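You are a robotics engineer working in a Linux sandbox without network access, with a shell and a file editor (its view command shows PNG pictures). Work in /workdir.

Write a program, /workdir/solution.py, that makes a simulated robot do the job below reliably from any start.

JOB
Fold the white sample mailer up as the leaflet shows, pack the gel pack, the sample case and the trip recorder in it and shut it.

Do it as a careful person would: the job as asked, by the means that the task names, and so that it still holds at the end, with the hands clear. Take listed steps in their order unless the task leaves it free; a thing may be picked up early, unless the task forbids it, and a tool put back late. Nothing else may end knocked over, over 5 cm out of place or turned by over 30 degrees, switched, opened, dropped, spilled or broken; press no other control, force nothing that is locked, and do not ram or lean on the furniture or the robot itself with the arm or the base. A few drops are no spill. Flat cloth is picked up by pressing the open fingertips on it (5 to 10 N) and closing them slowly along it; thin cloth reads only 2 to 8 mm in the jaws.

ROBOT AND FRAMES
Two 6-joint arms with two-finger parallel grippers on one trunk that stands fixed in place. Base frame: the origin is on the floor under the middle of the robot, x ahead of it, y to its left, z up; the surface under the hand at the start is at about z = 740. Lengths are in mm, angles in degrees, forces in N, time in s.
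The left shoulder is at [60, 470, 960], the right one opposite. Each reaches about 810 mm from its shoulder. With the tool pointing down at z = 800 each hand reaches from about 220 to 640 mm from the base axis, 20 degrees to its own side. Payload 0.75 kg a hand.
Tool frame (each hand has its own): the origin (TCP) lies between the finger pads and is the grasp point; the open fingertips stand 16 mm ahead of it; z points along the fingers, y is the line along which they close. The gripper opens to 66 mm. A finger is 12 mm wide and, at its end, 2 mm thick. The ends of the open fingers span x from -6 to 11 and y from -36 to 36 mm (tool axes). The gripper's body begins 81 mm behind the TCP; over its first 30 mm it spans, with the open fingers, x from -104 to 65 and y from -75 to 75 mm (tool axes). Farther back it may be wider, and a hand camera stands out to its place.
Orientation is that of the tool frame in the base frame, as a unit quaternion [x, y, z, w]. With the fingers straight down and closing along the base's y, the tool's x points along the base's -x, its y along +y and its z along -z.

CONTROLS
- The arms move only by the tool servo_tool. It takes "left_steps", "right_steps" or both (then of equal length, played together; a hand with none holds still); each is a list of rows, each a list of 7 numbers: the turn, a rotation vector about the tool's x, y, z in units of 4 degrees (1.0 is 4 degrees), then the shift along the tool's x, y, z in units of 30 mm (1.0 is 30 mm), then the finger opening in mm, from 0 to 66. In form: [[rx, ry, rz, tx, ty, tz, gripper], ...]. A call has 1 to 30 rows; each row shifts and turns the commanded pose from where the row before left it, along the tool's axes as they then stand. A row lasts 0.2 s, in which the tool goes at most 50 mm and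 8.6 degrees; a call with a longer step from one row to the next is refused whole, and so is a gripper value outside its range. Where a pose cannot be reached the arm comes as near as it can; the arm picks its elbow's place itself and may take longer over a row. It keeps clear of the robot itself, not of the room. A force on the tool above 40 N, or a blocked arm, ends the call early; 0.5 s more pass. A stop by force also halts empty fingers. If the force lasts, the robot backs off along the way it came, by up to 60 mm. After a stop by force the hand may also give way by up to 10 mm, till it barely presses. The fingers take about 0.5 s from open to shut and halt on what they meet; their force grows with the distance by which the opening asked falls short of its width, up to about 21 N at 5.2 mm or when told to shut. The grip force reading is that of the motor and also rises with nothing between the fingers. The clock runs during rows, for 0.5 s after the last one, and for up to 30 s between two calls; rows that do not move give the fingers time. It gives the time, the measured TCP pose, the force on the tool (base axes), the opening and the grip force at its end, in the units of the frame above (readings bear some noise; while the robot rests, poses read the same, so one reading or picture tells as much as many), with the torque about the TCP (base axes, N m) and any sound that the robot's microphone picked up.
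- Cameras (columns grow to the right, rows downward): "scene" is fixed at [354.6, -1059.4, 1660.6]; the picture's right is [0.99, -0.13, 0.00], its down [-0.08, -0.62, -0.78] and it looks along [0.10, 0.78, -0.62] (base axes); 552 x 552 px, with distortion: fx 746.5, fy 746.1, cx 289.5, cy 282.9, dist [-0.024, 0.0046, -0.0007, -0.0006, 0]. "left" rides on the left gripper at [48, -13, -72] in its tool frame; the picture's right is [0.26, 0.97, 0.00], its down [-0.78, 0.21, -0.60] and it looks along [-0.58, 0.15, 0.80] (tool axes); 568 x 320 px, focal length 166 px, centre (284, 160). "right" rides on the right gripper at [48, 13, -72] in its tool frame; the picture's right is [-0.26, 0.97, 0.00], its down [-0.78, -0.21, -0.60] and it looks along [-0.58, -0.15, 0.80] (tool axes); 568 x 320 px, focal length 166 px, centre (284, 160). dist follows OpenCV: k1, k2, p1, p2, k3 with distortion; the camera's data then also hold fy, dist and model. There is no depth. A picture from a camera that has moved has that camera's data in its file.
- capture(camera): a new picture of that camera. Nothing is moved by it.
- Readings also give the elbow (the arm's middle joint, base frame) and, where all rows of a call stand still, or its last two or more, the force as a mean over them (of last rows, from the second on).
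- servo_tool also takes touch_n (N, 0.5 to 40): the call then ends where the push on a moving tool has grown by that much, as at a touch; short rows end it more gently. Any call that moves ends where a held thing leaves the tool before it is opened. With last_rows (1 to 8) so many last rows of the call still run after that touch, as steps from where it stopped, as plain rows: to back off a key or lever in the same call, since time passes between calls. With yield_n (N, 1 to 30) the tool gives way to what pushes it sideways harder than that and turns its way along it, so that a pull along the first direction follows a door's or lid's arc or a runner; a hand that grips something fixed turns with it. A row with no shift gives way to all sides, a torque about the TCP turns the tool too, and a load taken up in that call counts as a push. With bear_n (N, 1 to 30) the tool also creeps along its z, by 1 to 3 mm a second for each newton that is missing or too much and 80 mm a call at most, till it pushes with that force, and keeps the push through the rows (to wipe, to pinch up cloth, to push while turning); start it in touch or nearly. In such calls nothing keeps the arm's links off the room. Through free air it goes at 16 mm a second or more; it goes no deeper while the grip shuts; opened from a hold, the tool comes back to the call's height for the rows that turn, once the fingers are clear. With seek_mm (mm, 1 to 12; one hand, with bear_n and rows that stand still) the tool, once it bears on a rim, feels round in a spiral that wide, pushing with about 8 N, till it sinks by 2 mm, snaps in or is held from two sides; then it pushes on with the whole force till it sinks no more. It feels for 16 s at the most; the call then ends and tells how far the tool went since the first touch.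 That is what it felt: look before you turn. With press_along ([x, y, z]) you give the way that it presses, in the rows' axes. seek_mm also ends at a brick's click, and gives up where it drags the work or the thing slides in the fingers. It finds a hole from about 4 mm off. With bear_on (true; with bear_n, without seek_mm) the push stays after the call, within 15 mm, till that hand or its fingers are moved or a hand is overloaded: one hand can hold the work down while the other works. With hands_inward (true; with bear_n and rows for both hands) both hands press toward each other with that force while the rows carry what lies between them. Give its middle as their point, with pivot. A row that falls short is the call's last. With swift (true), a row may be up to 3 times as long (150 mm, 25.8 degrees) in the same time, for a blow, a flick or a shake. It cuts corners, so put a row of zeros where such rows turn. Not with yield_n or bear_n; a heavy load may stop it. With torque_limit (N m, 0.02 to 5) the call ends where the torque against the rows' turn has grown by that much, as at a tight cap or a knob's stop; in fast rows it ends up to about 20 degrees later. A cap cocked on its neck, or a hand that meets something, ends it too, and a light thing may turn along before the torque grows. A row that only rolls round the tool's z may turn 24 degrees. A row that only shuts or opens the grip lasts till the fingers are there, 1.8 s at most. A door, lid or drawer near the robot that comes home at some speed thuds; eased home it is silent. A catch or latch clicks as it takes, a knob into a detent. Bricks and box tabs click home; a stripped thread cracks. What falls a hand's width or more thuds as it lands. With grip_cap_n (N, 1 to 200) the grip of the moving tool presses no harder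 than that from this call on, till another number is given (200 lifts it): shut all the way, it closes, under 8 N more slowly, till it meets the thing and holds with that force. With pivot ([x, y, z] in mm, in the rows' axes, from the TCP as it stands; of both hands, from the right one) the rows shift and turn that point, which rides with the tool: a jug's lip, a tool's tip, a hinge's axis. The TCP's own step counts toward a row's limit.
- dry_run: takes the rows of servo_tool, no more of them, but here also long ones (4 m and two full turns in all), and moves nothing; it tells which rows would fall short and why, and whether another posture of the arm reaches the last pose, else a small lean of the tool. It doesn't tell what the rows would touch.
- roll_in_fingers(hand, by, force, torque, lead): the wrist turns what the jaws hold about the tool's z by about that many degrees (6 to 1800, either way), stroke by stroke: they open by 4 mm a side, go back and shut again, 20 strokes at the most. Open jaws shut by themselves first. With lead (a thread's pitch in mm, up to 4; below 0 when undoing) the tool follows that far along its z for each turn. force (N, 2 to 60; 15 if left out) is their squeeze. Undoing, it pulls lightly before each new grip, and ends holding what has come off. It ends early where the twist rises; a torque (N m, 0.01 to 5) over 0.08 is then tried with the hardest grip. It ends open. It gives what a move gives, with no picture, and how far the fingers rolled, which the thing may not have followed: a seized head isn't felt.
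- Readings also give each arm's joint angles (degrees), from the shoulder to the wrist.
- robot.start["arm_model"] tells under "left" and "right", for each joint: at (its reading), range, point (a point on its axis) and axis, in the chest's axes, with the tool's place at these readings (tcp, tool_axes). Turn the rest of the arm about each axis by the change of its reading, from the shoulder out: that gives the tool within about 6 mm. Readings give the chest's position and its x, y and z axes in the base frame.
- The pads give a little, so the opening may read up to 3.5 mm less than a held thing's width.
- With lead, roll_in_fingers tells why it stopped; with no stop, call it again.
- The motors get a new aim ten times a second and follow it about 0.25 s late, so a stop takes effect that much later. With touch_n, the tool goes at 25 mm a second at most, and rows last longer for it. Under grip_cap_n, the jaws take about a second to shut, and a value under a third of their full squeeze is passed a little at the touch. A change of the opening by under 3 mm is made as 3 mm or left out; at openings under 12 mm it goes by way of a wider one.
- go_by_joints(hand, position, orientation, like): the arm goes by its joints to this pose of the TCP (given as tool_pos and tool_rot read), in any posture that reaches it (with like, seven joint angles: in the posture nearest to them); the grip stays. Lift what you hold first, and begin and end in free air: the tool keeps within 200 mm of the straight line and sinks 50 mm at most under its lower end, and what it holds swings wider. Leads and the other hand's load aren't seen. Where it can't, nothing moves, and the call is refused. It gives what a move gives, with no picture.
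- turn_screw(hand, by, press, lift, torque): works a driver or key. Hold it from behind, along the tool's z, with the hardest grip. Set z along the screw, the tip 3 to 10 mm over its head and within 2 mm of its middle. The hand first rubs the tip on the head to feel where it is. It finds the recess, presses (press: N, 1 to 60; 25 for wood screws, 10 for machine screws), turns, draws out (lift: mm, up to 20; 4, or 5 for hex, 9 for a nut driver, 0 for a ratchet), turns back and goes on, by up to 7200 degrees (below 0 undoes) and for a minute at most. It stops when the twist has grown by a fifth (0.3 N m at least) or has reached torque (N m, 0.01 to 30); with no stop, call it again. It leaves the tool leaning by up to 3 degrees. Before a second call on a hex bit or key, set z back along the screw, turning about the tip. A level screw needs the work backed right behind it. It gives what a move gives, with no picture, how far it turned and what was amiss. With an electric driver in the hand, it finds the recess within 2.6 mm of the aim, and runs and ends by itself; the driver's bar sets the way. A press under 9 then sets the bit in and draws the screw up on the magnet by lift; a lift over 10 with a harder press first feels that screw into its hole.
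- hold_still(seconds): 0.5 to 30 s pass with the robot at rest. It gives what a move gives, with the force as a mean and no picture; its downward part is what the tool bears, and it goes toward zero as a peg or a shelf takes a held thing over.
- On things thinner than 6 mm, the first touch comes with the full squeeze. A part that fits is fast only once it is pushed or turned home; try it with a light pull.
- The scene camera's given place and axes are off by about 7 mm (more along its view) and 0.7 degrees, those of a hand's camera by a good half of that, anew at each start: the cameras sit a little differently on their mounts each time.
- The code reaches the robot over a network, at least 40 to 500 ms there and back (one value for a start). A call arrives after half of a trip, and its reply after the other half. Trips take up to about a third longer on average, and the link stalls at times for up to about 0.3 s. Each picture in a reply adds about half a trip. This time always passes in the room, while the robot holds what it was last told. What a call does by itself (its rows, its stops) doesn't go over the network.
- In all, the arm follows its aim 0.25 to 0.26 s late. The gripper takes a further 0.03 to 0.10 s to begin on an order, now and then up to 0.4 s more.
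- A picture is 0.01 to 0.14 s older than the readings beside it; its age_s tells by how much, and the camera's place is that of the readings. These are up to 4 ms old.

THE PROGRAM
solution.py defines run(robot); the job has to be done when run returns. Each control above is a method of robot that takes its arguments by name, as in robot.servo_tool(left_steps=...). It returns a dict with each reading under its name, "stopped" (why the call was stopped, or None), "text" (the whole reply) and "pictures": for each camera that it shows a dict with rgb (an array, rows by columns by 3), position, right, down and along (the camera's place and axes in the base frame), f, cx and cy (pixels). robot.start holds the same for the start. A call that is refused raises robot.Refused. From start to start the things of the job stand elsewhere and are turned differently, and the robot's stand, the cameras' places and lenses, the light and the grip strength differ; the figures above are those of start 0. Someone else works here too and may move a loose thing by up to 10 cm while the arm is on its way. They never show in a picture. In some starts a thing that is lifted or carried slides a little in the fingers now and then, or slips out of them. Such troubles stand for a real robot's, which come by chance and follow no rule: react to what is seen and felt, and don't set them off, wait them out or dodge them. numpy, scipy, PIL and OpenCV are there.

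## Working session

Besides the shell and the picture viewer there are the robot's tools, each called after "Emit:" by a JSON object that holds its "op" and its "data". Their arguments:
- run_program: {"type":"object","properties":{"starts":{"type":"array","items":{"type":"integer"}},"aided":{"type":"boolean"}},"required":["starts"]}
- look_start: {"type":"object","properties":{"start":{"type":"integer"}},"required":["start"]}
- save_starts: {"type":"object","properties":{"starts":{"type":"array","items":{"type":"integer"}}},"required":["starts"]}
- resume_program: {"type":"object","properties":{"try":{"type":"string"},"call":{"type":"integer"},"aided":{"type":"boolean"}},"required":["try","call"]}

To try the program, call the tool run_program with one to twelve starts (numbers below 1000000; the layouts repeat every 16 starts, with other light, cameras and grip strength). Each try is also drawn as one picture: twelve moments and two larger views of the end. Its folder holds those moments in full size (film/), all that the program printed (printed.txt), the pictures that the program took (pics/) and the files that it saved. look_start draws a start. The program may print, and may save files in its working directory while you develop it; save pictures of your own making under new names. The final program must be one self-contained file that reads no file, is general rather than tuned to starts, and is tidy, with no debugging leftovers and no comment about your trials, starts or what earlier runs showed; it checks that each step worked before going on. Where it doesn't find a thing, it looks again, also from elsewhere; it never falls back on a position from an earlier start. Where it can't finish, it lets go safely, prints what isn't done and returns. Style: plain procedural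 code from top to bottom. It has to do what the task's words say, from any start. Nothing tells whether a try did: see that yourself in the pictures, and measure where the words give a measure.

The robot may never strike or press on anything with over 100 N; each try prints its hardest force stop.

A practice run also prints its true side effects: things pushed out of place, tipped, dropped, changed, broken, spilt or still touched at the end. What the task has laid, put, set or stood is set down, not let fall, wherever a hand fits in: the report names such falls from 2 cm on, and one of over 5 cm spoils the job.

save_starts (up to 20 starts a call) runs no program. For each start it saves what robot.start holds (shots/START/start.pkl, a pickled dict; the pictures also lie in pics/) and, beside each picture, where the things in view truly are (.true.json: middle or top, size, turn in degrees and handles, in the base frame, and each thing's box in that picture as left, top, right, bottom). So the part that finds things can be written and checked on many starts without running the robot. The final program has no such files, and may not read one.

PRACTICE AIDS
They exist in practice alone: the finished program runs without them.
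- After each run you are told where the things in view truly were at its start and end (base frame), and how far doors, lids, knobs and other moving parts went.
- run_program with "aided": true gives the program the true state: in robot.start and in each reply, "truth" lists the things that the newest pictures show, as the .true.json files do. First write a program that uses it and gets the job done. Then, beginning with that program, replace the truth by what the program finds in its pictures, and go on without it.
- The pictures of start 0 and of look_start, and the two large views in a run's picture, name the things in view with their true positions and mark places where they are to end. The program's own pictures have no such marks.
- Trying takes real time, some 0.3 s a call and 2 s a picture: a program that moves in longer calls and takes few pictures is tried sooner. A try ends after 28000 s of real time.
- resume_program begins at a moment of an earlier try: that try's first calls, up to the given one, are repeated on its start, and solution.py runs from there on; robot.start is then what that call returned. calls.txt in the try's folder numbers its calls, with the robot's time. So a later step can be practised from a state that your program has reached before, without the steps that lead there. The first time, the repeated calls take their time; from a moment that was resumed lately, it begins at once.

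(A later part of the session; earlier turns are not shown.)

```bash
cd /workdir && sed -n 1,560p src/c_steps.py
```

```text
# ---------------------------------------------------------------- looking

TIP = np.array([4, 0, 16.0])        # between the fingertips, in the tool's frame
MIDDLE = np.array([0, 44, 0.0])     # of the flat blank


def pointing(hand, target, distance, tilt, swing=0, roll=0):
    """A pose that points at target, leaning away from the hand's own shoulder."""
    way = heading(target - shoulder(hand)) + SIDE[hand] * swing
    along = level(way) * sin(tilt) - EZ * cos(tilt)
    return pose(axes(along, level(way + 90)) @ turn(EZ, SIDE[hand] * roll), target - along * distance)


def viewing(hand, target, distance, tilt=30, swing=0, roll=0):
    """A pose that points at target: with about that tilt, and as the arm's reach allows."""
    least = np.interp(np.linalg.norm((target - shoulder(hand))[:2]), [480, 700], [0, 30])
    most = np.degrees(np.arcsin(np.clip((target[0] - 250) / distance, 0.1, 0.7)))
    poses = [pointing(hand, target, distance, max(min(tilt, most), least) + more, swing, roll) for more in (0, -10, 10, -20, 20)]
    return next((T for T in poses if posture_for(hand, T) is not None), aim(hand))


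def park(*hands):
    goals = {hand: pointing(hand, np.array([400, SIDE[hand] * 250, TABLE]), 200, 25, -10, -90) for hand in hands}
    goals = {hand: T for hand, T in goals.items() if np.linalg.norm(difference(aim(hand), T)) > 10}
    if goals:
        travel(goals, {hand: 66 for hand in goals})


def unsettle(mm, degrees):
    """Allows for the mailer having shifted by so much."""
    at = AT['mailer']
    S['P'][at, at] += np.square([mm, mm, degrees])


def calibrate():
    """Finds the blank, and learns from pictures of it where the hands truly are."""
    pictures = S['robot'].start['pictures']
    for hand in HANDS:
        find_fingers(view_of(hand, pictures[hand]))
    believe('mailer', [400, 0, 0], SPREAD[AT['mailer']])
    found = locate(view_of('scene', pictures['scene']), (210, 180))
    park(*HANDS)
    if not (found or locate(take('scene'), (210, 180))):
        survey('left')
        park('left')
    for hand in HANDS:
        area = (45, 8)
        for nearer, *stance in ((0, 220, 25, 0, 0), (60, 130, 10, 0, -70), (50, 120, 45, -40, -90), (60, 120, 20, 20, 60)):
            middle = apply(mailer(), MIDDLE)
            T = pointing(hand, middle + nearer * level(heading(shoulder(hand) - middle)), *stance)
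            if posture_for(hand, T) is not None:
                travel({hand: T})
                view = take(hand)
                if locate(view, area, least=0.55) or locate_afresh(view):
                    area = None
        park(hand)


def locate_afresh(view, panels=()):
    """Finds the mailer in a view wherever it may have got to."""
    known = S['P'].copy()
    unsettle(100, 40)
    if locate(view, (110, 32), panels, 0.55) or locate(view, (180, 180), panels, 0.45):
        return True
    S['P'] = known
    return False


def survey(hand, *panels, target=MIDDLE, distance=200, tilt=30):
    """Looks where the mailer lies and how these of its panels stand, from elsewhere if need be."""
    unsettle(3, 1.5)
    for stance in ((distance, tilt, 0), (distance + 40, 35, -25), (distance + 60, 20, 20)):
        travel({hand: viewing(hand, apply(mailer(), target), *stance)}, {hand: 66})
        view = take(hand)
        if locate(view, None, panels, 0.6) or locate_afresh(view, panels):
            return
    if not locate_afresh(take('scene'), panels):
        raise Trouble('the mailer is not to be seen')


# ---------------------------------------------------------------- holding and sliding the mailer

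def pressing(hand, point):
    """The pose in which the shut fingertips touch point, leaning toward their own shoulder."""
    tilt = np.interp(np.linalg.norm((point - shoulder(hand))[:2]), [400, 520, 600, 670, 720], [12, 25, 30, 34, 45])
    R = pointing(hand, point, 0, tilt, -10, -90)[:3, :3]
    return placed(R, point, TIP + 2 * np.sign(-R[2, 1]) * EY)


def press_down(goals, newtons):
    """Brings the shut fingertips over their goals, sets them down and presses."""
    travel({hand: shifted(T, 70 * EZ) for hand, T in goals.items()}, {hand: 0 for hand in goals})
    heights, forces = [52, 34, 18, 8, 4, 1, 0, 0, 0], newtons * np.array([0, 0, 0, 0, 0, 0.1, 0.4, 0.7, 1])
    drive({hand: plan_for(hand, [shifted(T, z * EZ) for z in heights], np.outer(-forces, EZ))
           for hand, T in goals.items()})


def let_up(*hands, by=80):
    """Eases off what the hands press with and lifts them straight up."""
    heights = np.r_[0, 0, 3, np.arange(10, by, 20), by]
    drive({hand: plan_for(hand, [shifted(where(hand), z * EZ) for z in heights],
                          np.outer(np.arange(len(heights)) == 0, S[hand]['force'] / 2)) for hand in hands})


def dragging(hand, track, newtons):
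    """Plans the way of fingertips that press on something and draw it along a track."""
    pull = [newtons / 2 * unit(b - a) for a, b in zip(track, track[1:])] + [np.zeros(3)]
    return plan_for(hand, [pressing(hand, p) for p in [*track[1:], track[-1]]], np.array(pull) - newtons * EZ)


def slide_stroke(shift, swing):
    """With a fingertip of each hand on the flat blank, shifts its middle and turns it about that.

    The fingers slip a little, least of all on the small outer panels, so they press there and go farther.
    """
    B, near = mailer(), np.clip(S['room'] - 375, 266, 320)
    shares = np.linspace(0, 1, int(np.linalg.norm(shift) / 10 + abs(swing) / 3.5) + 3)
    places = [placed(turn(EZ, 1.3 * swing * k) @ B[:3, :3], apply(B, MIDDLE) + 1.1 * shift * k, MIDDLE) for k in shares]
    spots = [(s * x, y, CARD) for s in (1, -1) for x, y in ((112, -80), (113, 0), (112, 78), (104, 160), (45, 219), (50, -126))]

    def awkward(hand, track):
        return np.max(np.maximum(np.linalg.norm((track - shoulder(hand))[:, :2], axis=1), 480)
                      + 4 * np.maximum(near - track[:, 0], 0))

    ways = [np.array([apply(P, spot) for P in places]) for spot in spots]
    tracks = min(({'left': a, 'right': b} for a in ways for b in ways if np.min((a - b)[:, 1]) > 130),
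                 key=lambda pair: sum(awkward(*item) ** 4 for item in pair.items()))
    press_down({hand: pressing(hand, track[0]) for hand, track in tracks.items()}, 6)
    drive({hand: dragging(hand, track, 6) for hand, track in tracks.items()})
    dbg('stroke', shift, round(swing), [apply(inverse(B), t[0])[:2] for t in tracks.values()], [t[[0, -1], :2].ravel() for t in tracks.values()], tbox())  #D
    let_up(*HANDS, by=70)
    moved = placed(turn(EZ, swing) @ B[:3, :3], apply(B, MIDDLE) + shift, MIDDLE)
    believe('mailer', [*moved[:2, 3], heading(moved[:3, 0])], [30, 30, 15])


def way_to(goal):
    """The shift of the mailer's middle and the turn that bring it to goal."""
    return apply(goal, MIDDLE) - apply(mailer(), MIDDLE), wrap(heading(goal[:3, 0]) - heading(mailer()[:3, 0]))


def lay_blank(goal):
    """Slides and turns the flat blank until it lies at goal."""
    for _ in range(12):
        survey('left')
        shift, swing = way_to(goal)
        if np.linalg.norm(shift) < 10 and abs(swing) < 5:
            return
        park(*HANDS)
        shift -= 18 * EX * (abs(swing) > 52 and S['room'] < 680)
        slide_stroke(shift, 0 if np.linalg.norm(shift) > 70 else swing / np.ceil(abs(swing) / 52 + 0.01))
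        park('right')
    raise Trouble('the blank does not slide to where it can be folded')


# ---------------------------------------------------------------- one hand holds, the other works

def hold(hand, spot):
    """Presses the mailer to the table at this spot of it."""
    S['hold'] = 20
    press_down({hand: pressing(hand, apply(mailer(), [*spot, CARD]))}, S['hold'])
    sh(hand, TIP, 'hold')  #D


def hold_and_look(hand, spot, target, *panels):
    """The other hand holds the mailer at spot; this one looks at target, where it is going to work."""
    other = OTHER[hand]
    for _ in range(3):
        park(*HANDS)
        hold(other, spot)
        survey(hand, *panels, target=target, distance=135)
        if np.linalg.norm(where(other, TIP) - apply(mailer(), [*spot, CARD])) < 12:
            return
        let_up(other)
    raise Trouble('the mailer does not keep still')


def wait(seconds):
    S['reply'] = listen(S['robot'].hold_still(seconds=seconds))


def braced(hand, plan, rest=2, lead=1, share=0.8):
    """Plays one hand's plan while the other one bears against it."""
    other = OTHER[hand]
    forces = [-share * force * [1, 1, 0] - S['hold'] * EZ for _, force, _ in plan]
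    return drive({hand: plan, other: [(S[other]['q'], force, S[other]['gap']) for force in forces]}, rest, lead)


def work(hand, poses, forces=(0, 0, 0), gap=None, rest=2):
    return braced(hand, plan_for(hand, poses, forces, gap), rest)


# ---------------------------------------------------------------- folding a lying panel

SPREAD_GAP = 28
CREASE_TORQUE = 260     # N mm


def crease_frame(panel, along=0):
    """A frame on the panel's crease, so far along it: x points out over the flat panel, z up. And the panel's width."""
    _, point, axis, outline = PANELS[panel]
    if panel == 'front wall':
        outline = [p for p in PANELS['inner wall'][3] if abs(p[0]) > 68]
    out = np.array([-axis[1], axis[0], 0.0])
    origin = np.array([*point, CARD / 2]) + along * np.abs([*axis, 0])
    width = max((np.array([*p, 0]) - origin) @ out for p in outline)
    return mailer() @ pose(np.column_stack([out, np.cross(EZ, out), EZ]), origin), width


def folding(hand, C, u, z, lean, gap=SPREAD_GAP):
    """The pose in which the lower fingertip's inner edge lies u out from the crease and z over it."""
    R = C[:3, :3] @ axes([-cos(lean), 0, -sin(lean)], SIDE[hand] * np.array([sin(lean), 0, -cos(lean)]))
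    return placed(R, apply(C, [u, 0, z]), lower_tip(R, gap))


def lower_tip(R, gap=SPREAD_GAP):
    return TIP - np.sign(R[2, 1]) * gap / 2 * EY


def touch_edge(hand, C, width, under, push, lean):
    """Sets the fingertip on the table and swings it, by the waist alone, against the panel's edge."""
    out, T = C[:3, 0], folding(hand, C, width - under, -1.5, lean)
    q = plan_for(hand, line(aim(hand), T))[-1][0]
    sweep = forward(hand, q)[1][:3, 0]
    sweep, waist = sweep / (sweep @ -out), np.eye(6)[0] / (sweep @ -out)
    landing = true_pose(hand, q - waist * (under + 3.5))
    way = line(aim(hand), shifted(landing, 16 * EZ)) + [shifted(landing, z * EZ) for z in (9, 4, 1, 0, 0, 0)]
    work(hand, way, np.outer([0] * (len(way) - 1) + [-2], EZ), SPREAD_GAP)
    u, _, z = apply(inverse(C), where(hand, lower_tip(T)))
    q, short = joints_for(hand, shifted(landing, max(z + 1.5, 0) * EZ), S[hand]['q']), u - width + under
    plan = [(q + waist * short * a, 6 * b * unit(sweep) - EZ, SPREAD_GAP) for a, b in ((0.5, 0), (1, 0.3), (1, 1))]
    plan += [(q + waist * short, -out * push * b - 0.3 * push * EZ, SPREAD_GAP) for b in (0.6, 0.8, 1)]
    braced(hand, plan, rest=0, lead=0)
    sh(hand, lower_tip(T), 'push', C)  #D


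def break_crease(hand, C, width, angle):
    """Swings the panel's edge up by friction, so that a finger fits under it afterward. Returns whether it held."""
    out, lift = C[:3, 0], CREASE_TORQUE / width
    push = max(1.5 * lift + 1, 7)
    touch_edge(hand, C, width, 1, push, 74)
    up, on = EZ * cos(angle / 2) - out * sin(angle / 2), lower_tip(aim(hand))
    start, force = where(hand, on), lift * up - push * (out * cos(angle / 2) + EZ * sin(angle / 2))
    rise = short = width * sin(angle)
    for _ in range(4):
        shares = np.linspace(0, 1, int(short / width * 15) + 2)
        work(hand, [shifted(aim(hand), short * k * up) for k in shares],
             [S[hand]['force'] + min(2 * k, 1) * (force - S[hand]['force']) for k in shares], rest=0)
        sh(hand, on, 'lift', C)  #D
        short = rise - (where(hand, on) - start) @ up
        held = S['reply'][hand + '_grip_force'] > 1.2
        if short < 0.08 * width or not held:
            break
    T = where(hand)
    work(hand, [shifted(T, d * out - z * up) for d, z in ((0, 0), (0, 4), (5, 4), (10, 4), (16, 4))],
         np.outer([0.6, 0.2, 0, 0, 0], force))
    return held


def fold_over(hand, C, width, start, end):
    """Gets the fingertip under the panel's edge and carries the panel over its crease."""
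    out = C[:3, 0]
    angles = np.r_[2, 6, np.linspace(11, end, int(end / 7.5))]
    radii = width - np.interp(angles + start, [0, 40], [4, 9])
    torques = CREASE_TORQUE * np.clip((angles + 20 - start) / 32, 0, 1) * np.interp(angles, [end - 40, end], [0.75, 0.5])
    poses = [folding(hand, C, r * cos(a) + 1.5 * sin(a), r * sin(a) - 1.5 * cos(a), 50) for a, r in zip(angles, radii)]
    forces = np.array([torque / r * (EZ * cos(a) - out * sin(a))
                       - np.interp(a + 3 * start, [10, 50], [160 / width, 0]) * (out * cos(a) + EZ * sin(a))
                       for a, r, torque in zip(angles, radii, torques)])
    if start < 15:
        touch_edge(hand, C, width, 4, 7, 50)
    else:
        work(hand, line(aim(hand), folding(hand, C, width + 8, 4, 50), 12))
    for part in (slice(0, 7), slice(7, None)):
        work(hand, poses[part], forces[part], rest=0)
        sh(hand, lower_tip(poses[0]), 'arc%d' % angles[part][-1], C)  #D
    force = forces[-1]
    for _ in range(5):
        u, _, z = apply(inverse(C), where(hand, lower_tip(poses[0])))
        short = np.radians(wrap(end - heading([u, z]))) * radii[-1] - 2.8
        if short < 0.7 or np.linalg.norm(force) > 20:
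            break
        force = force + min(short, 4) * unit(force)
        work(hand, poses[-1:], force, rest=0)
        sh(hand, lower_tip(poses[0]), 'more%.1f' % short, C)  #D
    wait(6)
    sh(hand, lower_tip(poses[0]), 'held', C)  #D
    low = level(end / 2 - 8)[:2]
    back = [T for T, a in zip(poses, angles) if a > end / 2 - 8][::-2]
    spots = low * (width - 9), low * (width + 2), low * (width + 15), low * (width + 15) + 20
    back += [folding(hand, C, *spot, 50) for spot in spots]
    work(hand, poses[-1:] + back, np.outer(np.arange(len(back) + 1) == 0, force / 2))
    sh(hand, tag='off')  #D


def fold_panel(hand, panel, along, spot, end, rest, least):
    """Bends a lying panel as far as end, so that it springs back to about rest and no less than least.

    The other hand holds the mailer at spot, and still does so afterward.
    """
    crease = apply(inverse(mailer()) @ crease_frame(panel, along)[0], [0, 0, 0])
    ears = [name for name in CREASES if PANELS[name][0] == panel and name.endswith('ear')]
    hold_and_look(hand, spot, crease, *([panel] if angle_of(panel) > 5 else []))
    loose = False
    for _ in range(8):
        (C, width), start = crease_frame(panel, along), angle_of(panel)
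        if start > least:
            break
        travel({hand: folding(hand, C, width + 10, 70, 74)}, {hand: SPREAD_GAP})
        if start < 10 and not loose:
            loose = break_crease(hand, C, width, 25 if width < 60 else 38)
            believe(panel, 10, 20)
        else:
            fold_over(hand, C, width, start, end)
            believe(panel, rest, 30)
            believe_all(ears, -18, 12)
            loose, end = False, end + 3 * (start > least - 20)
        if rest > 70:
            survey(hand, panel, *ears, target=crease, distance=135)
        else:
            survey(hand, panel, target=crease + 45 * unit(crease), distance=150, tilt=5)
    if angle_of(panel) <= least:
        raise Trouble(f'the {panel} does not stay folded')


# ---------------------------------------------------------------- bending a panel that stands free

def strain(hand, poses):
    """How far the wrist rolls from its middle on the way through the poses."""
    q, worst = posture_for(hand, poses[0]), 0
    for T in poses:
        q = None if q is None else joints_for(hand, T, q)
        worst = max(worst, 999 if q is None else abs(q[5]))
    return worst


def bent(angles):
    """The estimate, with some creases at other angles."""
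    x = S['x'].copy()
    for panel, angle in angles.items():
        x[AT[panel]] = angle
    return x


def sweep(panel, grip, start, end):
    """The poses of a hand that grips a panel while creases go from some angles to others."""
    start, end = bent(start), bent(end)
    states = np.linspace(start, end, int(np.abs(end - start).max() / 7.5) + 2)
    return [mailer() @ panel_poses(x)[panel] @ grip for x in states]


def grip_on(hand, panel, spot, way, far):
    """The grip at spot with the fingers along way, both as on the flat blank, that lets the wrist follow to the angles far."""
    grips = [placed(axes(level(way), sign * EZ), [*spot, CARD / 2], TIP) for sign in (1, -1)]
    dbg('bend', panel, [round(strain(hand, sweep(panel, G, {}, far))) for G in grips])  #D
    return min(grips, key=lambda G: strain(hand, sweep(panel, G, {}, far)))


def draw_off(hand):
    work(hand, [shifted(aim(hand), -d * aim(hand)[:3, 2]) for d in (0, 0, 0, 10, 30, 50, 70)], gap=20)
    sh(hand, TIP, 'off')  #D


def take_hold(hand, T, gap):
    """Goes along its fingers to the grip T and shuts them. Returns whether they have card between them."""
    travel({hand: shifted(T, -55 * T[:3, 2])}, {hand: gap})
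    work(hand, line(aim(hand), T, 12))
    work(hand, [T], gap=0)
    sh(hand, TIP, 'gripped %.1f' % S['reply'][hand + '_finger_gap'])  #D
    if S['reply'][hand + '_finger_gap'] > CARD / 3:
        return True
    draw_off(hand)
    return False


def bend(hand, panel, grip, start, far, rest, newtons=0):
    """Leads the gripped panel to the angles far, holds it there, and lets go of it at the angles rest."""
    there = sweep(panel, grip, start, far)[1:]
    work(hand, there, [newtons * grip[2, 1] * T[:3, 1] for T in there])
    wait(6)
    sh(hand, TIP, 'bent')  #D
    work(hand, sweep(panel, grip, far, rest))
    draw_off(hand)


def twist_ear(hand, ear, end):
    """Takes the ear of a standing side from above and turns it inward: as far as end, or part way if the wrist runs out."""
    side, (_, y), _, outline = PANELS[ear]
    corner = np.array([PANELS[side][1][0], y, 0])
    s, e, _ = np.sign(corner)
    lean = np.interp(np.linalg.norm((apply(mailer(), corner) - shoulder(hand))[:2]), [525, 555], [0, 12])
    spot, way = (114.5 * s, e * (max(abs(p[1]) for p in outline) - 11)), heading([-s * cos(lean), e * sin(lean)])
    for end in (end, 60):
        grip = grip_on(hand, ear, spot, way, {ear: end})
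        poses = sweep(ear, grip, {}, {ear: end})
        if strain(hand, poses) < 168:
            break
    if take_hold(hand, poses[0], 28):
        bend(hand, ear, grip, {}, {ear: end}, {ear: 0.56 * end})
    believe(ear, 0.56 * end, 30)


def fold_ear(hand, ear, spot):
    side, (_, y), _, _ = PANELS[ear]
    target, end = [PANELS[side][1][0], y, 0], 146
    hold_and_look(hand, spot, target, ear)
    for _ in range(4):
        twist_ear(hand, ear, end)
        survey(hand, ear, target=target, distance=135)
        if angle_of(ear) > 68:
            return let_up(OTHER[hand])
        end += 8 * (angle_of(ear) > 40)
    raise Trouble(f'the {ear} does not stay folded')


# ---------------------------------------------------------------- moving the half-folded mailer

def carry_by_side(hand, side, goal):
    """Takes a standing side from above, and sets the mailer down at goal."""
    s, T = np.sign(PANELS[side][1][0]), panel_poses(S['x'])[side]
    up, B, (shift, swing) = s * T[:3, 0], mailer(), way_to(goal)
    shares = np.linspace(0, 1, int(max(abs(swing) / 5, np.linalg.norm(shift) / 12, 2)) + 1)
    places = [placed(turn(EZ, swing * k) @ B[:3, :3], apply(B, MIDDLE) + shift * k, MIDDLE) for k in shares]
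    grips = [placed(axes(-up, sign * T[:3, 2]), apply(T, [s * (91.5 + 15), 10, CARD / 2]), TIP) for sign in (1, -1)]
    grip = min(grips, key=lambda G: strain(hand, [P @ G for P in places]))
    travel({hand: shifted(B @ grip, 55 * B[:3, :3] @ up)}, {hand: 28})
    move(hand, B @ grip, step=12)
    follow(hand, [B @ grip], gap=0)
    sh(hand, TIP, 'grip')  #D
    follow(hand, [shifted(P @ grip, 2 * EZ) for P in places] + [goal @ grip])
    sh(hand, TIP, 'carried')  #D
    moved = where(hand) @ inverse(grip)
    follow(hand, [shifted(goal @ grip, z * goal[:3, :3] @ up) for z in (0, 0, 0, 10, 30, 55, 80)], gap=24)
    believe('mailer', [*moved[:2, 3], heading(moved[:3, 0])], [6, 6, 4])


def bring_to(goal):
    """Carries the mailer by its left side until it lies at goal."""
    park('right')
    for _ in range(4):
        survey('left')
        shift, swing = way_to(goal)
        if np.linalg.norm(shift) < 11 and abs(swing) < 4:
            return
        carry_by_side('left', 'left side', goal)
    raise Trouble('the mailer does not get to where it can be folded')


# ---------------------------------------------------------------- rolling the front wall

FRONT = ('front wall', 'wall top', 'inner wall')
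SPRUNG_BACK = (52, 56, 5)       # their angles, if the curled wall is let go before its tabs are home


def between(keys, step):
    """Rows that lead through the keys in even steps."""
    keys = np.array(keys, float)
    marks = np.r_[0, np.cumsum(np.maximum(np.abs(np.diff(keys, axis=0)).sum(1) / step, 1))]
    return np.array([np.interp(np.linspace(0, marks[-1], int(marks[-1]) + 1), marks, column) for column in keys.T]).T


def on_inner_wall(front, top, inner):
    """A spot on the inner wall's outside, near its edge: so far out from the front wall's crease and so far over it."""
    angle = front + top + inner
    return (43 * level(front) + 7 * level(front + top) + 27.4 * level(angle) + 2.5 * level(angle - 90))[:2]


def rolling(hand, C, spot, lean, gap):
    """The pose in which the far finger's tip is at spot, out from a crease and over it."""
    R = folding(hand, C, 0, 0, lean)[:3, :3]
    return placed(R, apply(C, [spot[0], 0, spot[1]]), TIP - np.sign(R[:, 1] @ C[:3, 0]) * (gap / 2 + 1) * EY)


def curl_front(hand, C):
    """Raises the front wall against the sides and lays the inner wall over the ears."""
    poses, forces, gaps, bent_top = [], [], [], angle_of('wall top')
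    for front, top, inner in between([[25, bent_top, 1], [88, bent_top + 6, 3], [90, bent_top + 13, 12], [90, 88, 10]], 7):
        angle, push = front + top + inner, np.interp(front + top, [40, 95, 104], [0, 3.3, 8])
        gaps.append(np.interp(angle, [55, 100, 165, 188], [0, 56, 56, 44]))
        poses.append(rolling(hand, C, on_inner_wall(front, top, inner), 54, gaps[-1]))
        forces.append(push * (cos(angle) * EZ - sin(angle) * C[:3, 0]))
    travel({hand: shifted(poses[0], 35 * C[:3, 0] + 50 * EZ)}, {hand: 0})
    work(hand, line(aim(hand), shifted(poses[0], 30 * C[:3, 0] + 10 * EZ)))
    work(hand, line(aim(hand), poses[0], 8))
    for i in range(0, len(poses), 4):
        work(hand, poses[i:i + 4], forces[i:i + 4], gaps[i:i + 4], rest=0)
        sh(hand, TIP, 'curl')  #D
        if where(hand)[2, 3] > aim(hand)[2, 3] + 8:
            raise Trouble('the front wall does not curl over')


def turn_inner_wall_down(hand, C):
    """The far finger turns the inner wall down while the near one backs the front wall."""
    for first_lean, clearance in ((54, 7), (80, 13), (70, 19)):
        poses, forces, gaps = [], [], []
        for top, inner, lean in between([[88, 10, first_lean], [90, 10, 85], [90, 52, 98]], 7):
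            spot = on_inner_wall(90, top, inner)
            gaps.append(np.interp(lean, [60, 85], [44, np.interp(inner, [28, 45], [clearance, 2.5]) - spot[0]]))
            poses.append(rolling(hand, C, spot, lean, gaps[-1]))
            forces.append(3 * cos(90 + top + inner) * EZ)
        follow(hand, line(aim(hand), poses[0], 8), forces[0], gaps[0])
        for i in range(0, len(poses), 7):
            follow(hand, poses[i:i + 7], forces[i:i + 7], gaps[i:i + 7])
            sh(hand, TIP, 'tuck %.1f' % S['reply'][hand + '_finger_gap'])  #D
        if where(hand)[2, 3] < poses[-1][2, 3] + 11:
            return
    raise Trouble('the inner wall does not turn down')


def pinches_wall(hand):
    return S[hand]['gap'] == 0 and 5 < S['reply'][hand + '_finger_gap'] < 12.5


def squeeze_inner_wall(hand, C):
    """Pinches the inner wall against the front wall and rocks it, so that its tabs find their slots."""
    for _ in range(4):
        follow(hand, [rolling(hand, C, (-24, z), 98, 25) for z in (20, 18, 16)], -8 * EZ, 25)
        sh(hand, TIP, 'press %.1f' % S['reply'][hand + '_finger_gap'])  #D
        follow(hand, [rolling(hand, C, (-24, 11), 98, 25)] * 2)
        follow(hand, [rolling(hand, C, (1 - gap, 11), 98, gap) for gap in (22, 19, 16, 12, 12)], gap=[20, 15, 8, 0, 0])
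        sh(hand, TIP, 'pinch %.1f' % S['reply'][hand + '_finger_gap'])  #D
        if pinches_wall(hand) and where(hand)[2, 3] < aim(hand)[2, 3] + 15:
            break
        follow(hand, [rolling(hand, C, (-24, 22), 98, 25)] * 3, gap=25)
    else:
        raise Trouble('the inner wall does not come up to the front wall')
    for lean, down in ((94, 0), (90, 0), (95, 8), (100, 8)):
        follow(hand, line(aim(hand), rolling(hand, C, (-9, 13), lean, 10), 5, 2), -down * EZ)
        sh(hand, TIP, 'rock%d %.1f' % (lean, S['reply'][hand + '_finger_gap']))  #D
    for gap in (9, 12, 15, 20, 30):
        follow(hand, [aim(hand)] * 3, -0.7 * max(20 - gap, 0) * EZ, gap)
    follow(hand, [shifted(aim(hand), z * EZ) for z in (10, 30, 50, 70)])
    sh(hand, TIP, 'off')  #D


def press_tabs_home(hand):
    """Presses on the rolled wall until both tabs have clicked into their slots."""
    for along in (0, 45, -45):
        T = rolling(hand, crease_frame('front wall', along)[0], (-7, 45), 90, 0)
        press_down({hand: T}, 10)
        follow(hand, [T] * 4, np.outer([-15, -20, -25, -25], EZ))
        sh(hand, TIP, 'tabs')  #D
        let_up(hand)
        if S['clicks'] >= 2:
            return


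def roll_front(hand):
    other = OTHER[hand]
    fold_panel(hand, 'front wall', 0, (0, 30), 86, 42, 30)
    mark('front')  #D
    C = crease_frame('front wall')[0]
    curl_front(hand, C)
    believe_all(FRONT, SPRUNG_BACK, 10)
    out_of_box = ((0, 0), (0, 0), (5, 0), (20, 10), (40, 25), (60, 50), (70, 80))
    follow(other, [shifted(where(other), z * EZ - d * C[:3, 0]) for z, d in out_of_box])
    hold(other, (0, 120))
    turn_inner_wall_down(hand, C)
    mark('down')  #D
```

```bash
cd /workdir && sed -n 560,1137p src/c_steps.py
```

```text
    mark('down')  #D
    squeeze_inner_wall(hand, C)
    believe_all(FRONT, 88, 4)
    believe_all([panel for panel in CREASES if panel.endswith(('side', 'front ear'))], 88, 2)
    survey(hand, 'front wall', target=[0, -57, 0], distance=150)
    if angle_of('front wall') < 72:
        believe_all(FRONT, SPRUNG_BACK, 10)
        raise Trouble('the front wall does not stay rolled')
    press_tabs_home(hand)
    if S['clicks'] < 2:
        raise Trouble('the tabs do not click home')
    believe_all(FRONT, 89.5, 0.1)
    let_up(other)


# ---------------------------------------------------------------- standing the lid up

def pinch_front_wall(hand):
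    park(OTHER[hand])
    survey(hand, target=[0, -57, 0], distance=150)
    C = crease_frame('front wall', 35)[0]
    T = placed(folding(hand, C, 0, 0, 90)[:3, :3], apply(C, [-3.5, 0, 24]), TIP)
    travel({hand: shifted(T, 60 * EZ)}, {hand: 34})
    follow(hand, line(aim(hand), T, 15))
    follow(hand, [T] * 3, gap=0)
    sh(hand, TIP, 'pinch %.1f' % S['reply'][hand + '_finger_gap'])  #D
    if not pinches_wall(hand):
        raise Trouble('the fingers have missed the front wall')


def let_go(hand, gap=30):
    follow(hand, [where(hand)] * 4, gap=gap)
    follow(hand, [shifted(aim(hand), -d * aim(hand)[:3, 2]) for d in (10, 30, 50, 70)])


def steer(hand, yaw):
    """Slides the mailer to its place by its front wall and turns it to that yaw there. The hand keeps hold of it."""
    if not pinches_wall(hand):
        pinch_front_wall(hand)
    grip, S['hold'] = inverse(mailer()) @ where(hand), 4
    move(hand, pose(turn(EZ, yaw), CROSSWISE[:3, 3]) @ inverse(mailer()) @ aim(hand), step=10)
    moved = where(hand) @ inverse(grip)
    believe('mailer', [*moved[:2, 3], heading(moved[:3, 0])], [6, 6, 4])


def look_at_lid(hand, panel='back wall'):
    """Looks how the lid leans now, or how one of its panels stands on it."""
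    believe('back wall', angle_of('back wall'), 6)
    believe('lid', 3, 3)
    survey(hand, panel, target=[-30, 110, 40], distance=230, tilt=25)


def tipped(degrees):
    """What tips the mailer forward over its front edge."""
    return twist(np.r_[0, 0, 0, degrees * mailer()[:3, 0]], apply(mailer(), [0, -58, 0]))


def raise_back(hand):
    """The other hand tips the mailer by its front wall, so that this one can take the lid by a wing and stand it up."""
    other, wing, far = OTHER[hand], 'left wing', {'back wall': 90, 'lid': 12}
    steer(other, -12)
    survey(hand, target=[-30, 100, 0], distance=200)
    for _ in range(3):
        start, grip = angle_of('back wall'), grip_on(hand, wing, (-108, 166), -82, far)
        tilts, backs = np.linspace(0, max(28 - start, 0), 9), np.linspace(max(start, 45), start, 9)
        holds = [tipped(a) @ aim(other) for a in tilts]
        grips = [tipped(a) @ sweep(wing, grip, {}, {'back wall': b})[-1] for a, b in zip(tilts, backs)]
        follow(other, holds)
        sh(other, TIP, 'tipped')  #D
        if take_hold(hand, grips[-1], 36):
            lift = 2.5 * grip[2, 1] * grips[0][:3, 1]
            drive({other: plan_for(other, holds[::-1]), hand: plan_for(hand, grips[::-1], lift)})
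            sh(hand, TIP, 'untipped')  #D
            bend(hand, wing, grip, {'back wall': backs[0]}, far, {'back wall': 47, 'lid': 5}, 2.5)
            believe('back wall', 47, 30)
        else:
            follow(other, holds[::-1])
        look_at_lid(hand)
        if angle_of('back wall') > 33:
            return
    raise Trouble('the back wall does not come up')


def fold_on_lid(hand, panel, yaws, spot, way, far, rest, least):
    """Bends a panel of the standing lid. The other hand turns the mailer to one yaw for that, and to another to show it."""
    for _ in range(3):
        steer(OTHER[hand], yaws[0])
        look_at_lid(hand)
        grip = grip_on(hand, panel, spot, way, far)
        if take_hold(hand, sweep(panel, grip, {}, {})[0], 36):
            bend(hand, panel, grip, {}, far, {panel: rest})
        believe(panel, rest, 30)
        park(hand)
        steer(OTHER[hand], yaws[1])
        look_at_lid(hand, panel)
        if angle_of(panel) > least:
            return
    raise Trouble(f'the {panel} does not stay folded')


# ---------------------------------------------------------------- shutting the lid

HORN_GAP = 15
UNDER_LID = (0, -20, 0)


def set_straight(hand):
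    """Looks at the mailer, and slides it back if it has strayed."""
    for _ in range(4):
        survey(hand, target=UNDER_LID, distance=180)
        if np.linalg.norm(mailer()[:3, 3] - CROSSWISE[:3, 3]) < 18 and abs(way_to(CROSSWISE)[1]) < 7:
            return
        steer(hand, 0)
        let_go(hand)
    raise Trouble('the mailer does not get to where it can be shut')


def on_lid(back, lid):
    """The middle of the lid's outside: so far out from the back wall's crease and so far over it."""
    return (43 * level(back) + 53 * level(back + lid) + 2.5 * level(back + lid - 90))[:2]


def get_behind_lid(hand, back, lid, lean, gap):
    C = crease_frame('back wall')[0]
    T = rolling(hand, C, on_lid(back, lid), lean, gap)
    behind = shifted(T, 60 * C[:3, 0])
    travel({hand: shifted(behind, 30 * EZ)}, {hand: gap})
    follow(hand, line(aim(hand), behind) + line(behind, T, 10))
    sh(hand, TIP, 'behind')  #D


def push_lid(hand, keys, newtons):
    """Leads the far fingertip along on the lid. Keys: the angles of back wall and lid, the hand's lean, its gap."""
    C, rows = crease_frame('back wall')[0], between(keys, 7)
    forces = [f * (cos(back + lid) * EZ - sin(back + lid) * C[:3, 0])
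              for (back, lid), f in zip(rows[:, :2], np.linspace(*newtons, len(rows)))]
    work(hand, [rolling(hand, C, on_lid(*row[:2]), *row[2:]) for row in rows], forces, rows[:, 3], rest=0)
    sh(hand, TIP, 'lid %d %d' % tuple(rows[-1, :2]))  #D


def lower_lid(hand, other, gap=62):
    """One open hand tips the lid over while a fingertip of the other one holds the front wall down."""
    Y, back, lid, S['hold'] = mailer()[:3, 1], angle_of('back wall'), angle_of('lid'), 20
    T = rolling(other, crease_frame('front wall')[0], (-5.5, 45.5), 38, HORN_GAP)
    travel({other: shifted(T, 50 * EZ - 20 * Y)}, {other: HORN_GAP})
    follow(other, [shifted(T, z * EZ) for z in (35, 20, 10, 5, 2, 0, 0, 0)], np.outer([0, 0, 0, 0, 2, 8, 14, 20], -EZ))
    sh(other, TIP, 'claw')  #D
    over_table = np.clip((on_lid(back - 4, lid - 5)[1] - 8) / cos(42), 0, gap)
    keys = [[back - 4, lid - 5, 42, over_table], [88, max(lid, 10), 42, gap], [90, max(lid, 30), 42, gap], [90, 52, 45, gap]]
    get_behind_lid(hand, *keys[0])
    for i, newtons in enumerate(((1, 2.5), (2.5, 4), (4, 4))):
        push_lid(hand, keys[i:i + 2], newtons)
    way = [shifted(where(other), z * EZ - d * Y) for z, d in ((0, 0), (0, 0), (5, 0), (9, 4), (11, 14), (12, 26), (12, 40))]
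    drive({hand: [(S[hand]['q'], -5 * EZ, gap)], other: plan_for(other, way, np.outer([-8, 0, 0, 0, 0, 0, 0], EZ))})
    sh(hand, TIP, 'alone')  #D


def tuck_flap(hand, other):
    """A finger of the other hand bends the flap in and hooks over the front wall, so that it guides it like a shoehorn."""
    Y, front, back = mailer()[:3, 1], crease_frame('front wall')[0], crease_frame('back wall')[0]

    def lowering(start, end, newtons):
        rows = np.linspace(start, end, 5)
        poses = [rolling(hand, back, on_lid(a, b), lean, gap) for a, b, lean, gap in rows]
        return plan_for(hand, poses, -newtons * EZ, end[3])

    def horn(u, z):
        return rolling(other, front, (u, z), 60, HORN_GAP)

    drive({hand: lowering((90, 52, 45, 62), (90, 66, 54, 62), 5), other: plan_for(other, line(aim(other), horn(30, 49), 10))})
    sh(other, TIP, 'ready')  #D
    S['hold'] = 5
    for places, z, push, down, share in (((24, 18, 12), 49, 1, 0, 0.5), ((8, 4), 50, 3, 0, 0.5), ((0, -3), 50, 4, 0, 0.5),
                                         ((-6, -9, -12, -12), 48.5, 9, 0, 1), ((-13, -13, -14), 41, 7, 5, 1)):
        braced(other, plan_for(other, [horn(u, z) for u in places], push * Y - down * EZ), rest=0, share=share)
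        sh(other, TIP, 'horn %.1f' % S['reply'][other + '_finger_gap'])  #D
    hooked, half, low = [(S[other]['q'], -4 * EZ, HORN_GAP)], (85, 75, 54, 66), (85, 83, 54, 66)
    drive({hand: lowering((90, 66, 54, 62), half, 7), other: hooked}, rest=0)
    sh(hand, TIP, 'press')  #D
    for newtons in (7, 10, 13, 17, 21):
        drive({hand: lowering(half if newtons == 7 else low, low, newtons), other: hooked}, rest=0)
        sh(hand, TIP, 'press%d' % newtons)  #D
        sh(other, TIP, 'press')  #D
        if where(hand)[2, 3] < aim(hand)[2, 3] - 5:
            break
    way = [shifted(where(other), z * EZ - d * Y)
           for z, d in ((-1, 2), (-1, 2), (3, 3.5), (7, 5.5), (12, 7.5), (17, 10.5), (23, 15), (28, 26), (32, 42))]
    drive({hand: lowering(low, low, np.clip(newtons, 10, 13)), other: plan_for(other, way, gap=HORN_GAP + 6)})
    sh(hand, TIP, 'captured')  #D
    drive({hand: lowering(low, (90, 91, 60, 62), 8)})
    sh(hand, TIP, 'shut')  #D
    wait(5)
    let_up(hand)
    let_up(other)


def shows_contents(view):
    """Whether the colour of the sample case or of the trip recorder shows about the mailer."""
    for name in ('sample case', 'trip recorder'):
        for loop in patches(view, name, THINGS[name]['shades'][1]):
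            place = apply(inverse(mailer()), under_pixel(view, loop.mean(0), 22)[0])
            if cv2.contourArea(loop) > 150 and np.abs(place[:2]).max() < 150:
                return True
    return False


def lid_stays_down(hand):
    """Looks whether the lid has sprung open, and where the mailer is now."""
    park(OTHER[hand])
    travel({hand: viewing(hand, apply(mailer(), UNDER_LID), 180)}, {hand: 66})
    sprung = shows_contents(take(hand))
    believe_all(('back wall', 'lid', 'flap'), (50, 41, 55) if sprung else (87.5, 94, 84), 5 if sprung else 3)
    unsettle(20, 5)
    survey(hand, target=UNDER_LID, distance=180)
    S['x'][AT['mailer'][2]] = wrap(heading(mailer()[:3, 0]), 180)     # shut, it looks the same both ways round
    return not sprung


def press_lid_home(hand):
    """Presses on the front of the lid. Returns whether that went down level with the walls."""
    T = pressing(hand, apply(mailer(), [0, -26, 42]))
    travel({hand: shifted(T, 75 * EZ)}, {hand: 0})
    for z in (45, 25, 18, 12, 6, 1):
        move(hand, shifted(T, z * EZ), np.interp(z, [12, 25], [-12, 0]) * EZ, step=7)
        sh(hand, TIP, 'home')  #D
        if where(hand)[2, 3] > aim(hand)[2, 3] + 4:
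            break
    wait(5)
    home = where(hand)[2, 3] < T[2, 3] + 5
    let_up(hand)
    return home


def shut(hand):
    other = OTHER[hand]
    for _ in range(4):
        if angle_of('lid') < 70:
            park(hand)
            set_straight(other)
            lower_lid(hand, other)
            tuck_flap(hand, other)
        if lid_stays_down(other) and press_lid_home(other) and lid_stays_down(other):
            return park(other)
    raise Trouble('the lid does not stay shut')


# ---------------------------------------------------------------- moving the things

def hand_for(point):
    return 'left' if point[1] > 0 else 'right'


def look_at(target, distance=200, tilt=25, swing=0, roll=0):
    hand = hand_for(target)
    park(OTHER[hand])
    travel({hand: viewing(hand, target, distance, tilt, swing, roll)}, {hand: 66})
    return take(hand)


def find_thing(name):
    """Looks for a thing where it was last seen, then all over the table. Returns its pose."""
    stances = [(400, 300, 25, 0), (330, 300, 5, 150), (570, 300, 25, 0), (330, 300, 5, -150), (430, 60, 25, 0), (330, 400, 25, 0)]
    looks = [(np.array([x, SIDE[hand] * y, TABLE]), 250, tilt, 0, roll) for x, y, tilt, roll in stances for hand in HANDS]
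    if S['things'][name] is not None:
        last = S['things'][name][:3, 3]
        looks = [(last, 190), (last, 220, 40, -30)] + sorted(looks, key=lambda look: np.linalg.norm(look[0] - last))
    for look in looks:
        place = spot_thing(look_at(*look), name)
        if place is not None:
            S['things'][name] = place
            return place
    raise Trouble(f'the {name} is not to be seen')


def reaches(hand, T):
    """Whether the hand comes to T and over it, with some room to spare."""
    away = 8 * level(heading(T[:3, 3] - shoulder(hand)))
    return strain(hand, [shifted(T, 60 * EZ + away), shifted(T, away)]) < 160


def clears_leaflet(T):
    """Whether the hand's body keeps short of the leaning leaflet, as the thing that it grips at T does."""
    x, _, z = apply(T, [(-122, 24, -104), (-122, -24, -104), (67, 0, -62), (0, 80, -72), (0, -80, -72)]).T
    return np.max(x - 0.45 * (z - TABLE)) < max(S['room'] - 5, T[0, 3] + 45)


def choose_grip(hand, name, place, goal, suits):
    """A grip across the thing's width, in its own frame, and the goal pose that goes with it; or None."""
    height = THINGS[name]['size'][2]
    for tilt in (0, 10, -10, 18, -18):
        for flip in (0, 180):
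            grip = placed(turn(EZ, flip) @ turn(EY, tilt) @ axes(-EZ, EY), [0, 0, max(height - 13, 7)], TIP)
            for end in (goal, goal @ pose(turn(EZ, 180), 0)):
                if suits(end @ grip) and clears_leaflet(place @ grip) and all(reaches(hand, T @ grip) for T in (place, end)):
                    return grip, end
    return None


def look_again(hand, name, T):
    """Brings the open hand over T and looks at the thing. Returns what corrects T, or None if it lies otherwise now."""
    place = S['things'][name]
    travel({hand: shifted(T, 60 * EZ)}, {hand: 66})
    seen = spot_thing(take(hand), name, or_on_edge=True)
    if seen is None:
        return None
    if seen[:3, 0] @ place[:3, 0] < 0:
        seen = seen @ twist(np.r_[0, 0, 0, 180 * seen[2, :3]], corners_of(name).mean(0))
    S['things'][name] = seen
    shift, swing = np.linalg.norm(difference(place, seen).reshape(2, 3), axis=1)
    return seen @ inverse(place) if shift < 20 and swing < 20 else None


def stroke_thing(hand, name, spot, shift):
    """Presses on this spot of the thing and draws it along, if it is seen and felt to be there."""
    correction = look_again(hand, name, pressing(hand, spot))
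    if correction is None:
        return
    track = apply(correction, spot) + np.outer(np.linspace(0, 1, 9), shift)
    press_down({hand: pressing(hand, track[0])}, 4)
    sh(hand, TIP, 'on thing', np.eye(4))  #D
    if where(hand)[2, 3] > aim(hand)[2, 3] - 5.5:
        drive({hand: dragging(hand, track, 4)})
        sh(hand, TIP, 'drawn', np.eye(4))  #D
        S['things'][name] = shifted(S['things'][name], shift)
    let_up(hand)


def inward(hand, place):
    """The way from a thing to the part of the table that the hand reaches best."""
    return np.r_[[420, SIDE[hand] * 370] - place[:2, 3], 0]


def draw_nearer(hand, name, place):
    """Draws a thing inward that can't be gripped where it lies, pressing well behind its leading edge."""
    (length, width, height), way = THINGS[name]['size'], inward(hand, place)
    spot = apply(place, unit(way) @ place[:3, :3] * [length / 2 - 20, -width / 8, 0] + height * EZ)
    stroke_thing(hand, name, spot, unit(way) * np.clip(np.linalg.norm(way), 20, 80))


def lay_flat(hand, name, place):
    """Rolls a thing that stands on a long edge over, inward."""
    _, width, height = THINGS[name]['size']
    way = place[:3, 2] * np.sign(place[:3, 2] @ inward(hand, place))
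    stroke_thing(hand, name, apply(place, [0, width / 2, height / 2]) + 4 * way, 1.3 * width * way)


def holds(hand, name):
    return S[hand]['gap'] == 0 and abs(S['reply'][hand + '_finger_gap'] + 1.5 - THINGS[name]['size'][1]) < 5


def pick(hand, name, T):
    """Checks from above that the thing still lies at the grip T, then takes it. Returns whether it is held."""
    correction = look_again(hand, name, T)
    if correction is None or posture_for(hand, correction @ T) is None:
        return False
    T = correction @ T
    follow(hand, line(aim(hand), shifted(T, 35 * EZ), 14) + line(shifted(T, 35 * EZ), T, 12))
    sh(hand, TIP, 'down', S['things'][name])  #D
    follow(hand, [T] * 2, gap=0)
    sh(hand, TIP, 'picked %.1f' % S['reply'][hand + '_finger_gap'], S['things'][name])  #D
    S[hand]['taken'] = name, T
    if holds(hand, name):
        follow(hand, [shifted(T, z * EZ) for z in (5, 15, 30)])
    if not holds(hand, name):
        let_go(hand, 66)
    return holds(hand, name)


def take_up(hand, name, goal, suits):
    """Picks the thing up and returns the grip and its goal; or else makes it easier to take, and returns None."""
    place = S['things'][name]
    choice = choose_grip(hand, name, place, goal, suits)
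    if choice is None:
        draw_nearer(hand, name, place)
    elif pick(hand, name, place @ choice[0]):
        return choice
    if S['things'][name][2, 2] < 0.5:
        lay_flat(hand, name, S['things'][name])
    return None


def grip_as_seen(hand, name, grip):
    """The grip as it is now, after whatever the thing has slid in the fingers."""
    view = take(hand)
    tool = true_pose(hand, view['q'])
    place, corners = tool @ inverse(grip), corners_of(name)
    outline = project(view, apply(inverse(camera_pose(view)) @ place, corners))
    found = [(place, 0.6)]
    for saturation in THINGS[name]['shades']:
        loops = [loop for loop in patches(view, name, saturation)
                 if np.all((loop.mean(0) > outline.min(0)) & (loop.mean(0) < outline.max(0)))]
        found += [fit_thing(view, name, np.vstack(loops), place, [0, 2, 4])] if loops else []
    seen = max(found, key=lambda result: result[1])[0]
    dbg('in hand', difference(place, seen), [round(float(q), 2) for _, q in found], TRUE.get(name, {}).get('tilt'))  #D
    return inverse(shifted(seen, (place - seen)[2, 3] * EZ)) @ tool


def put(hand, name, T):
    """Sets the held thing down at the grip T and lets go of it."""
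    follow(hand, line(aim(hand), shifted(T, 8 * EZ), 14) + [shifted(T, z * EZ) for z in (4, 1, 0)])
    follow(hand, [T], -2 * EZ)
    sh(hand, TIP, 'put')  #D
    follow(hand, [T] * 3, gap=THINGS[name]['size'][1] + 5)
    follow(hand, [shifted(T, -d * T[:3, 2]) for d in (5, 15, 30, 50, 70)])


def set_aside(name):
    """Lays the thing near its hand's shoulder, clear of the room that the folding takes."""
    for _ in range(8):
        place = find_thing(name)
        hand, others = hand_for(place[:3, 3]), [T for n, T in S['things'].items() if n != name and T is not None]
        spots = [np.array([x, SIDE[hand] * 445, TABLE]) for x in (380, 480, 575)]
        spots = [p for p in spots if all(np.linalg.norm(p - T[:3, 3]) > 90 for T in others)] or spots
        goal = pose(turn(EZ, 90), min(spots, key=lambda p: np.linalg.norm(p - place[:3, 3])))
        if np.linalg.norm(goal[:3, 3] - place[:3, 3]) < 30:
            return
        choice = take_up(hand, name, goal, lambda T: True)
        if choice is not None:
            grip, goal = choice
            move(hand, shifted(aim(hand), 10 * EZ))
            travel({hand: shifted(goal @ grip, 40 * EZ)})
            if holds(hand, name):
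                put(hand, name, goal @ grip_as_seen(hand, name, grip))
                S['things'][name] = goal
    raise Trouble(f'the {name} does not get out of the way')


def clear_table():
    view = take('scene')
    S['room'] = leaflet_foot(view) or leaflet_foot(look_at(np.array([600, 0, TABLE]))) or S['room']
    dbg('room', S['room'])  #D
    for name in THINGS:
        S['things'][name] = spot_thing(view, name)
    for name in THINGS:
        if S['things'][name] is None:
            find_thing(name)
    for name in sorted(THINGS, key=lambda name: -abs(S['things'][name][1, 3])):
        set_aside(name)
    park(*HANDS)


def clears_lid(T):
    """Whether the hand's body, at this pose in the mailer, keeps clear of the open lid."""
    camera_behind, lean = T[:3, 0] @ mailer()[:3, 1] > 0, -T[:3, 2] @ mailer()[:3, 1]
    return -0.35 < lean < (0.2 if camera_behind else -0.1)


def lies_inside(name, place):
    X, Y, _ = apply(inverse(mailer()) @ place, corners_of(name)).T
    return np.abs(X).max() < 90 and Y.min() > -52 and Y.max() < 58


def pack(name):
    length = THINGS[name]['size'][0]
    for _ in range(8):
        place = find_thing(name)
        if lies_inside(name, place):
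            return
        hand = hand_for(place[:3, 3])
        survey(hand, target=[0, 0, 0], distance=250, tilt=15)
        goal = mailer() @ pose(turn(EZ, 90), [THINGS[name]['place'], 45 - length / 2, CARD])
        choice = take_up(hand, name, goal, clears_lid)
        if choice is not None:
            grip, goal = choice
            T = goal @ grip
            over = shifted(T, 58 * EZ)
            if hand == 'left':
                way = level(heading(T[:3, 3] - shoulder(hand)))
                over = pose(turn(np.cross(way, EZ), 12) @ T[:3, :3], T[:3, 3] + 185 * EZ)
            move(hand, shifted(aim(hand), (over[2, 3] - aim(hand)[2, 3]) * EZ), step=30)
            travel({hand: over})
            move(hand, shifted(T, 55 * EZ), step=25)
            if holds(hand, name):
                put(hand, name, goal @ grip_as_seen(hand, name, grip))
                S['things'][name] = goal
            seen = spot_thing(take(hand), name)
            move(hand, over, step=30)
            if seen is not None and lies_inside(name, seen):
                return
    raise Trouble(f'the {name} does not get into the mailer')


# ---------------------------------------------------------------- the job

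CROSSWISE = pose(np.eye(3), [420, -45, TABLE])      # the front wall for the right hand, the lid for the left


def lengthwise():
    """The lid away from the robot and short of the leaflet: a side for each hand."""
    return pose(turn(EZ, -90), [np.clip(S['room'] - 252, 368, 400), 0, TABLE])


def free_hands():
    """Sets down what a hand carries where it took it, lets go of the mailer and parks."""
    for hand in HANDS:
        S[hand]['q'], S[hand]['force'] = read_joints(hand), np.zeros(3)
        if S[hand]['taken'] and holds(hand, S[hand]['taken'][0]):
            name, T = S[hand]['taken']
            move(hand, shifted(aim(hand), 50 * EZ))
            travel({hand: shifted(T, 60 * EZ)})
            put(hand, name, T)
        elif where(hand, TIP)[2] < TABLE + 135:
            let_go(hand, min(S['reply'][hand + '_finger_gap'] + 12, 66))
    park(*HANDS)


def attempt(step, *arguments):
    """Does a step of the job. Where that goes wrong, frees the hands and begins it again."""
    for tries_left in (2, 1, 0):
        try:
            return step(*arguments)
        except (Trouble, S['robot'].Refused) as trouble:
            dbg('TROUBLE', trouble)  #D
            if not tries_left:
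                raise
            print(f'Beginning a step again because {trouble}.')
            free_hands()


def fold_sides():
    attempt(lay_blank, lengthwise())
    mark('laid')  #D
    for hand in HANDS:
        attempt(fold_panel, hand, hand + ' side', 0, (35 * SIDE[hand], 0), 150, 86, 81)
        let_up(OTHER[hand])


def fold_ears():
    for ear, x, y in ((' front ear', 65, 140), (' back ear', 72, -80)):
        for hand in HANDS:
            attempt(fold_ear, hand, hand + ear, (x * SIDE[hand], y))


def fold_front():
    attempt(bring_to, CROSSWISE)
    believe_all(FRONT[1:], 1, 2)
    attempt(roll_front, 'right')


def fold_wings_and_flap():
    for wing, s in (('left wing', -1), ('right wing', 1)):
        attempt(fold_on_lid, 'left', wing, (27 * s, -12), (111 * s, 166), -90 - 26 * s, {wing: 154}, 88, 62)
    attempt(fold_on_lid, 'left', 'flap', (-12, 20), (-20, 214), -75, {'flap': 95, 'back wall': 35}, 53, 33)
    park('left')
    steer('right', 0)
    let_go('right')


def run(robot):
    begin(robot)
    undone = ['fold the mailer', *(f'pack the {name}' for name in THINGS), 'shut the mailer']
    try:
        attempt(calibrate)
        mark('cal')  #D
        attempt(clear_table)
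        mark('clear')  #D
        fold_sides()
        mark('sides')  #D
        fold_ears()
        mark('ears')  #D
        fold_front()
        mark('rolled')  #D
        attempt(raise_back, 'left')
        mark('open')  #D
        fold_wings_and_flap()
        mark('flap')  #D
        undone.pop(0)
        for name in THINGS:
            attempt(pack, name)
            mark(name.split()[0])  #D
            undone.pop(0)
        attempt(shut, 'left')
        mark('shut')  #D
        print('The mailer is folded, packed and shut.')
    except (Trouble, robot.Refused) as trouble:
        print(f'Given up because {trouble}. Not done: {", ".join(undone)}.')
        with suppress(Trouble, robot.Refused):
            free_hands()
```

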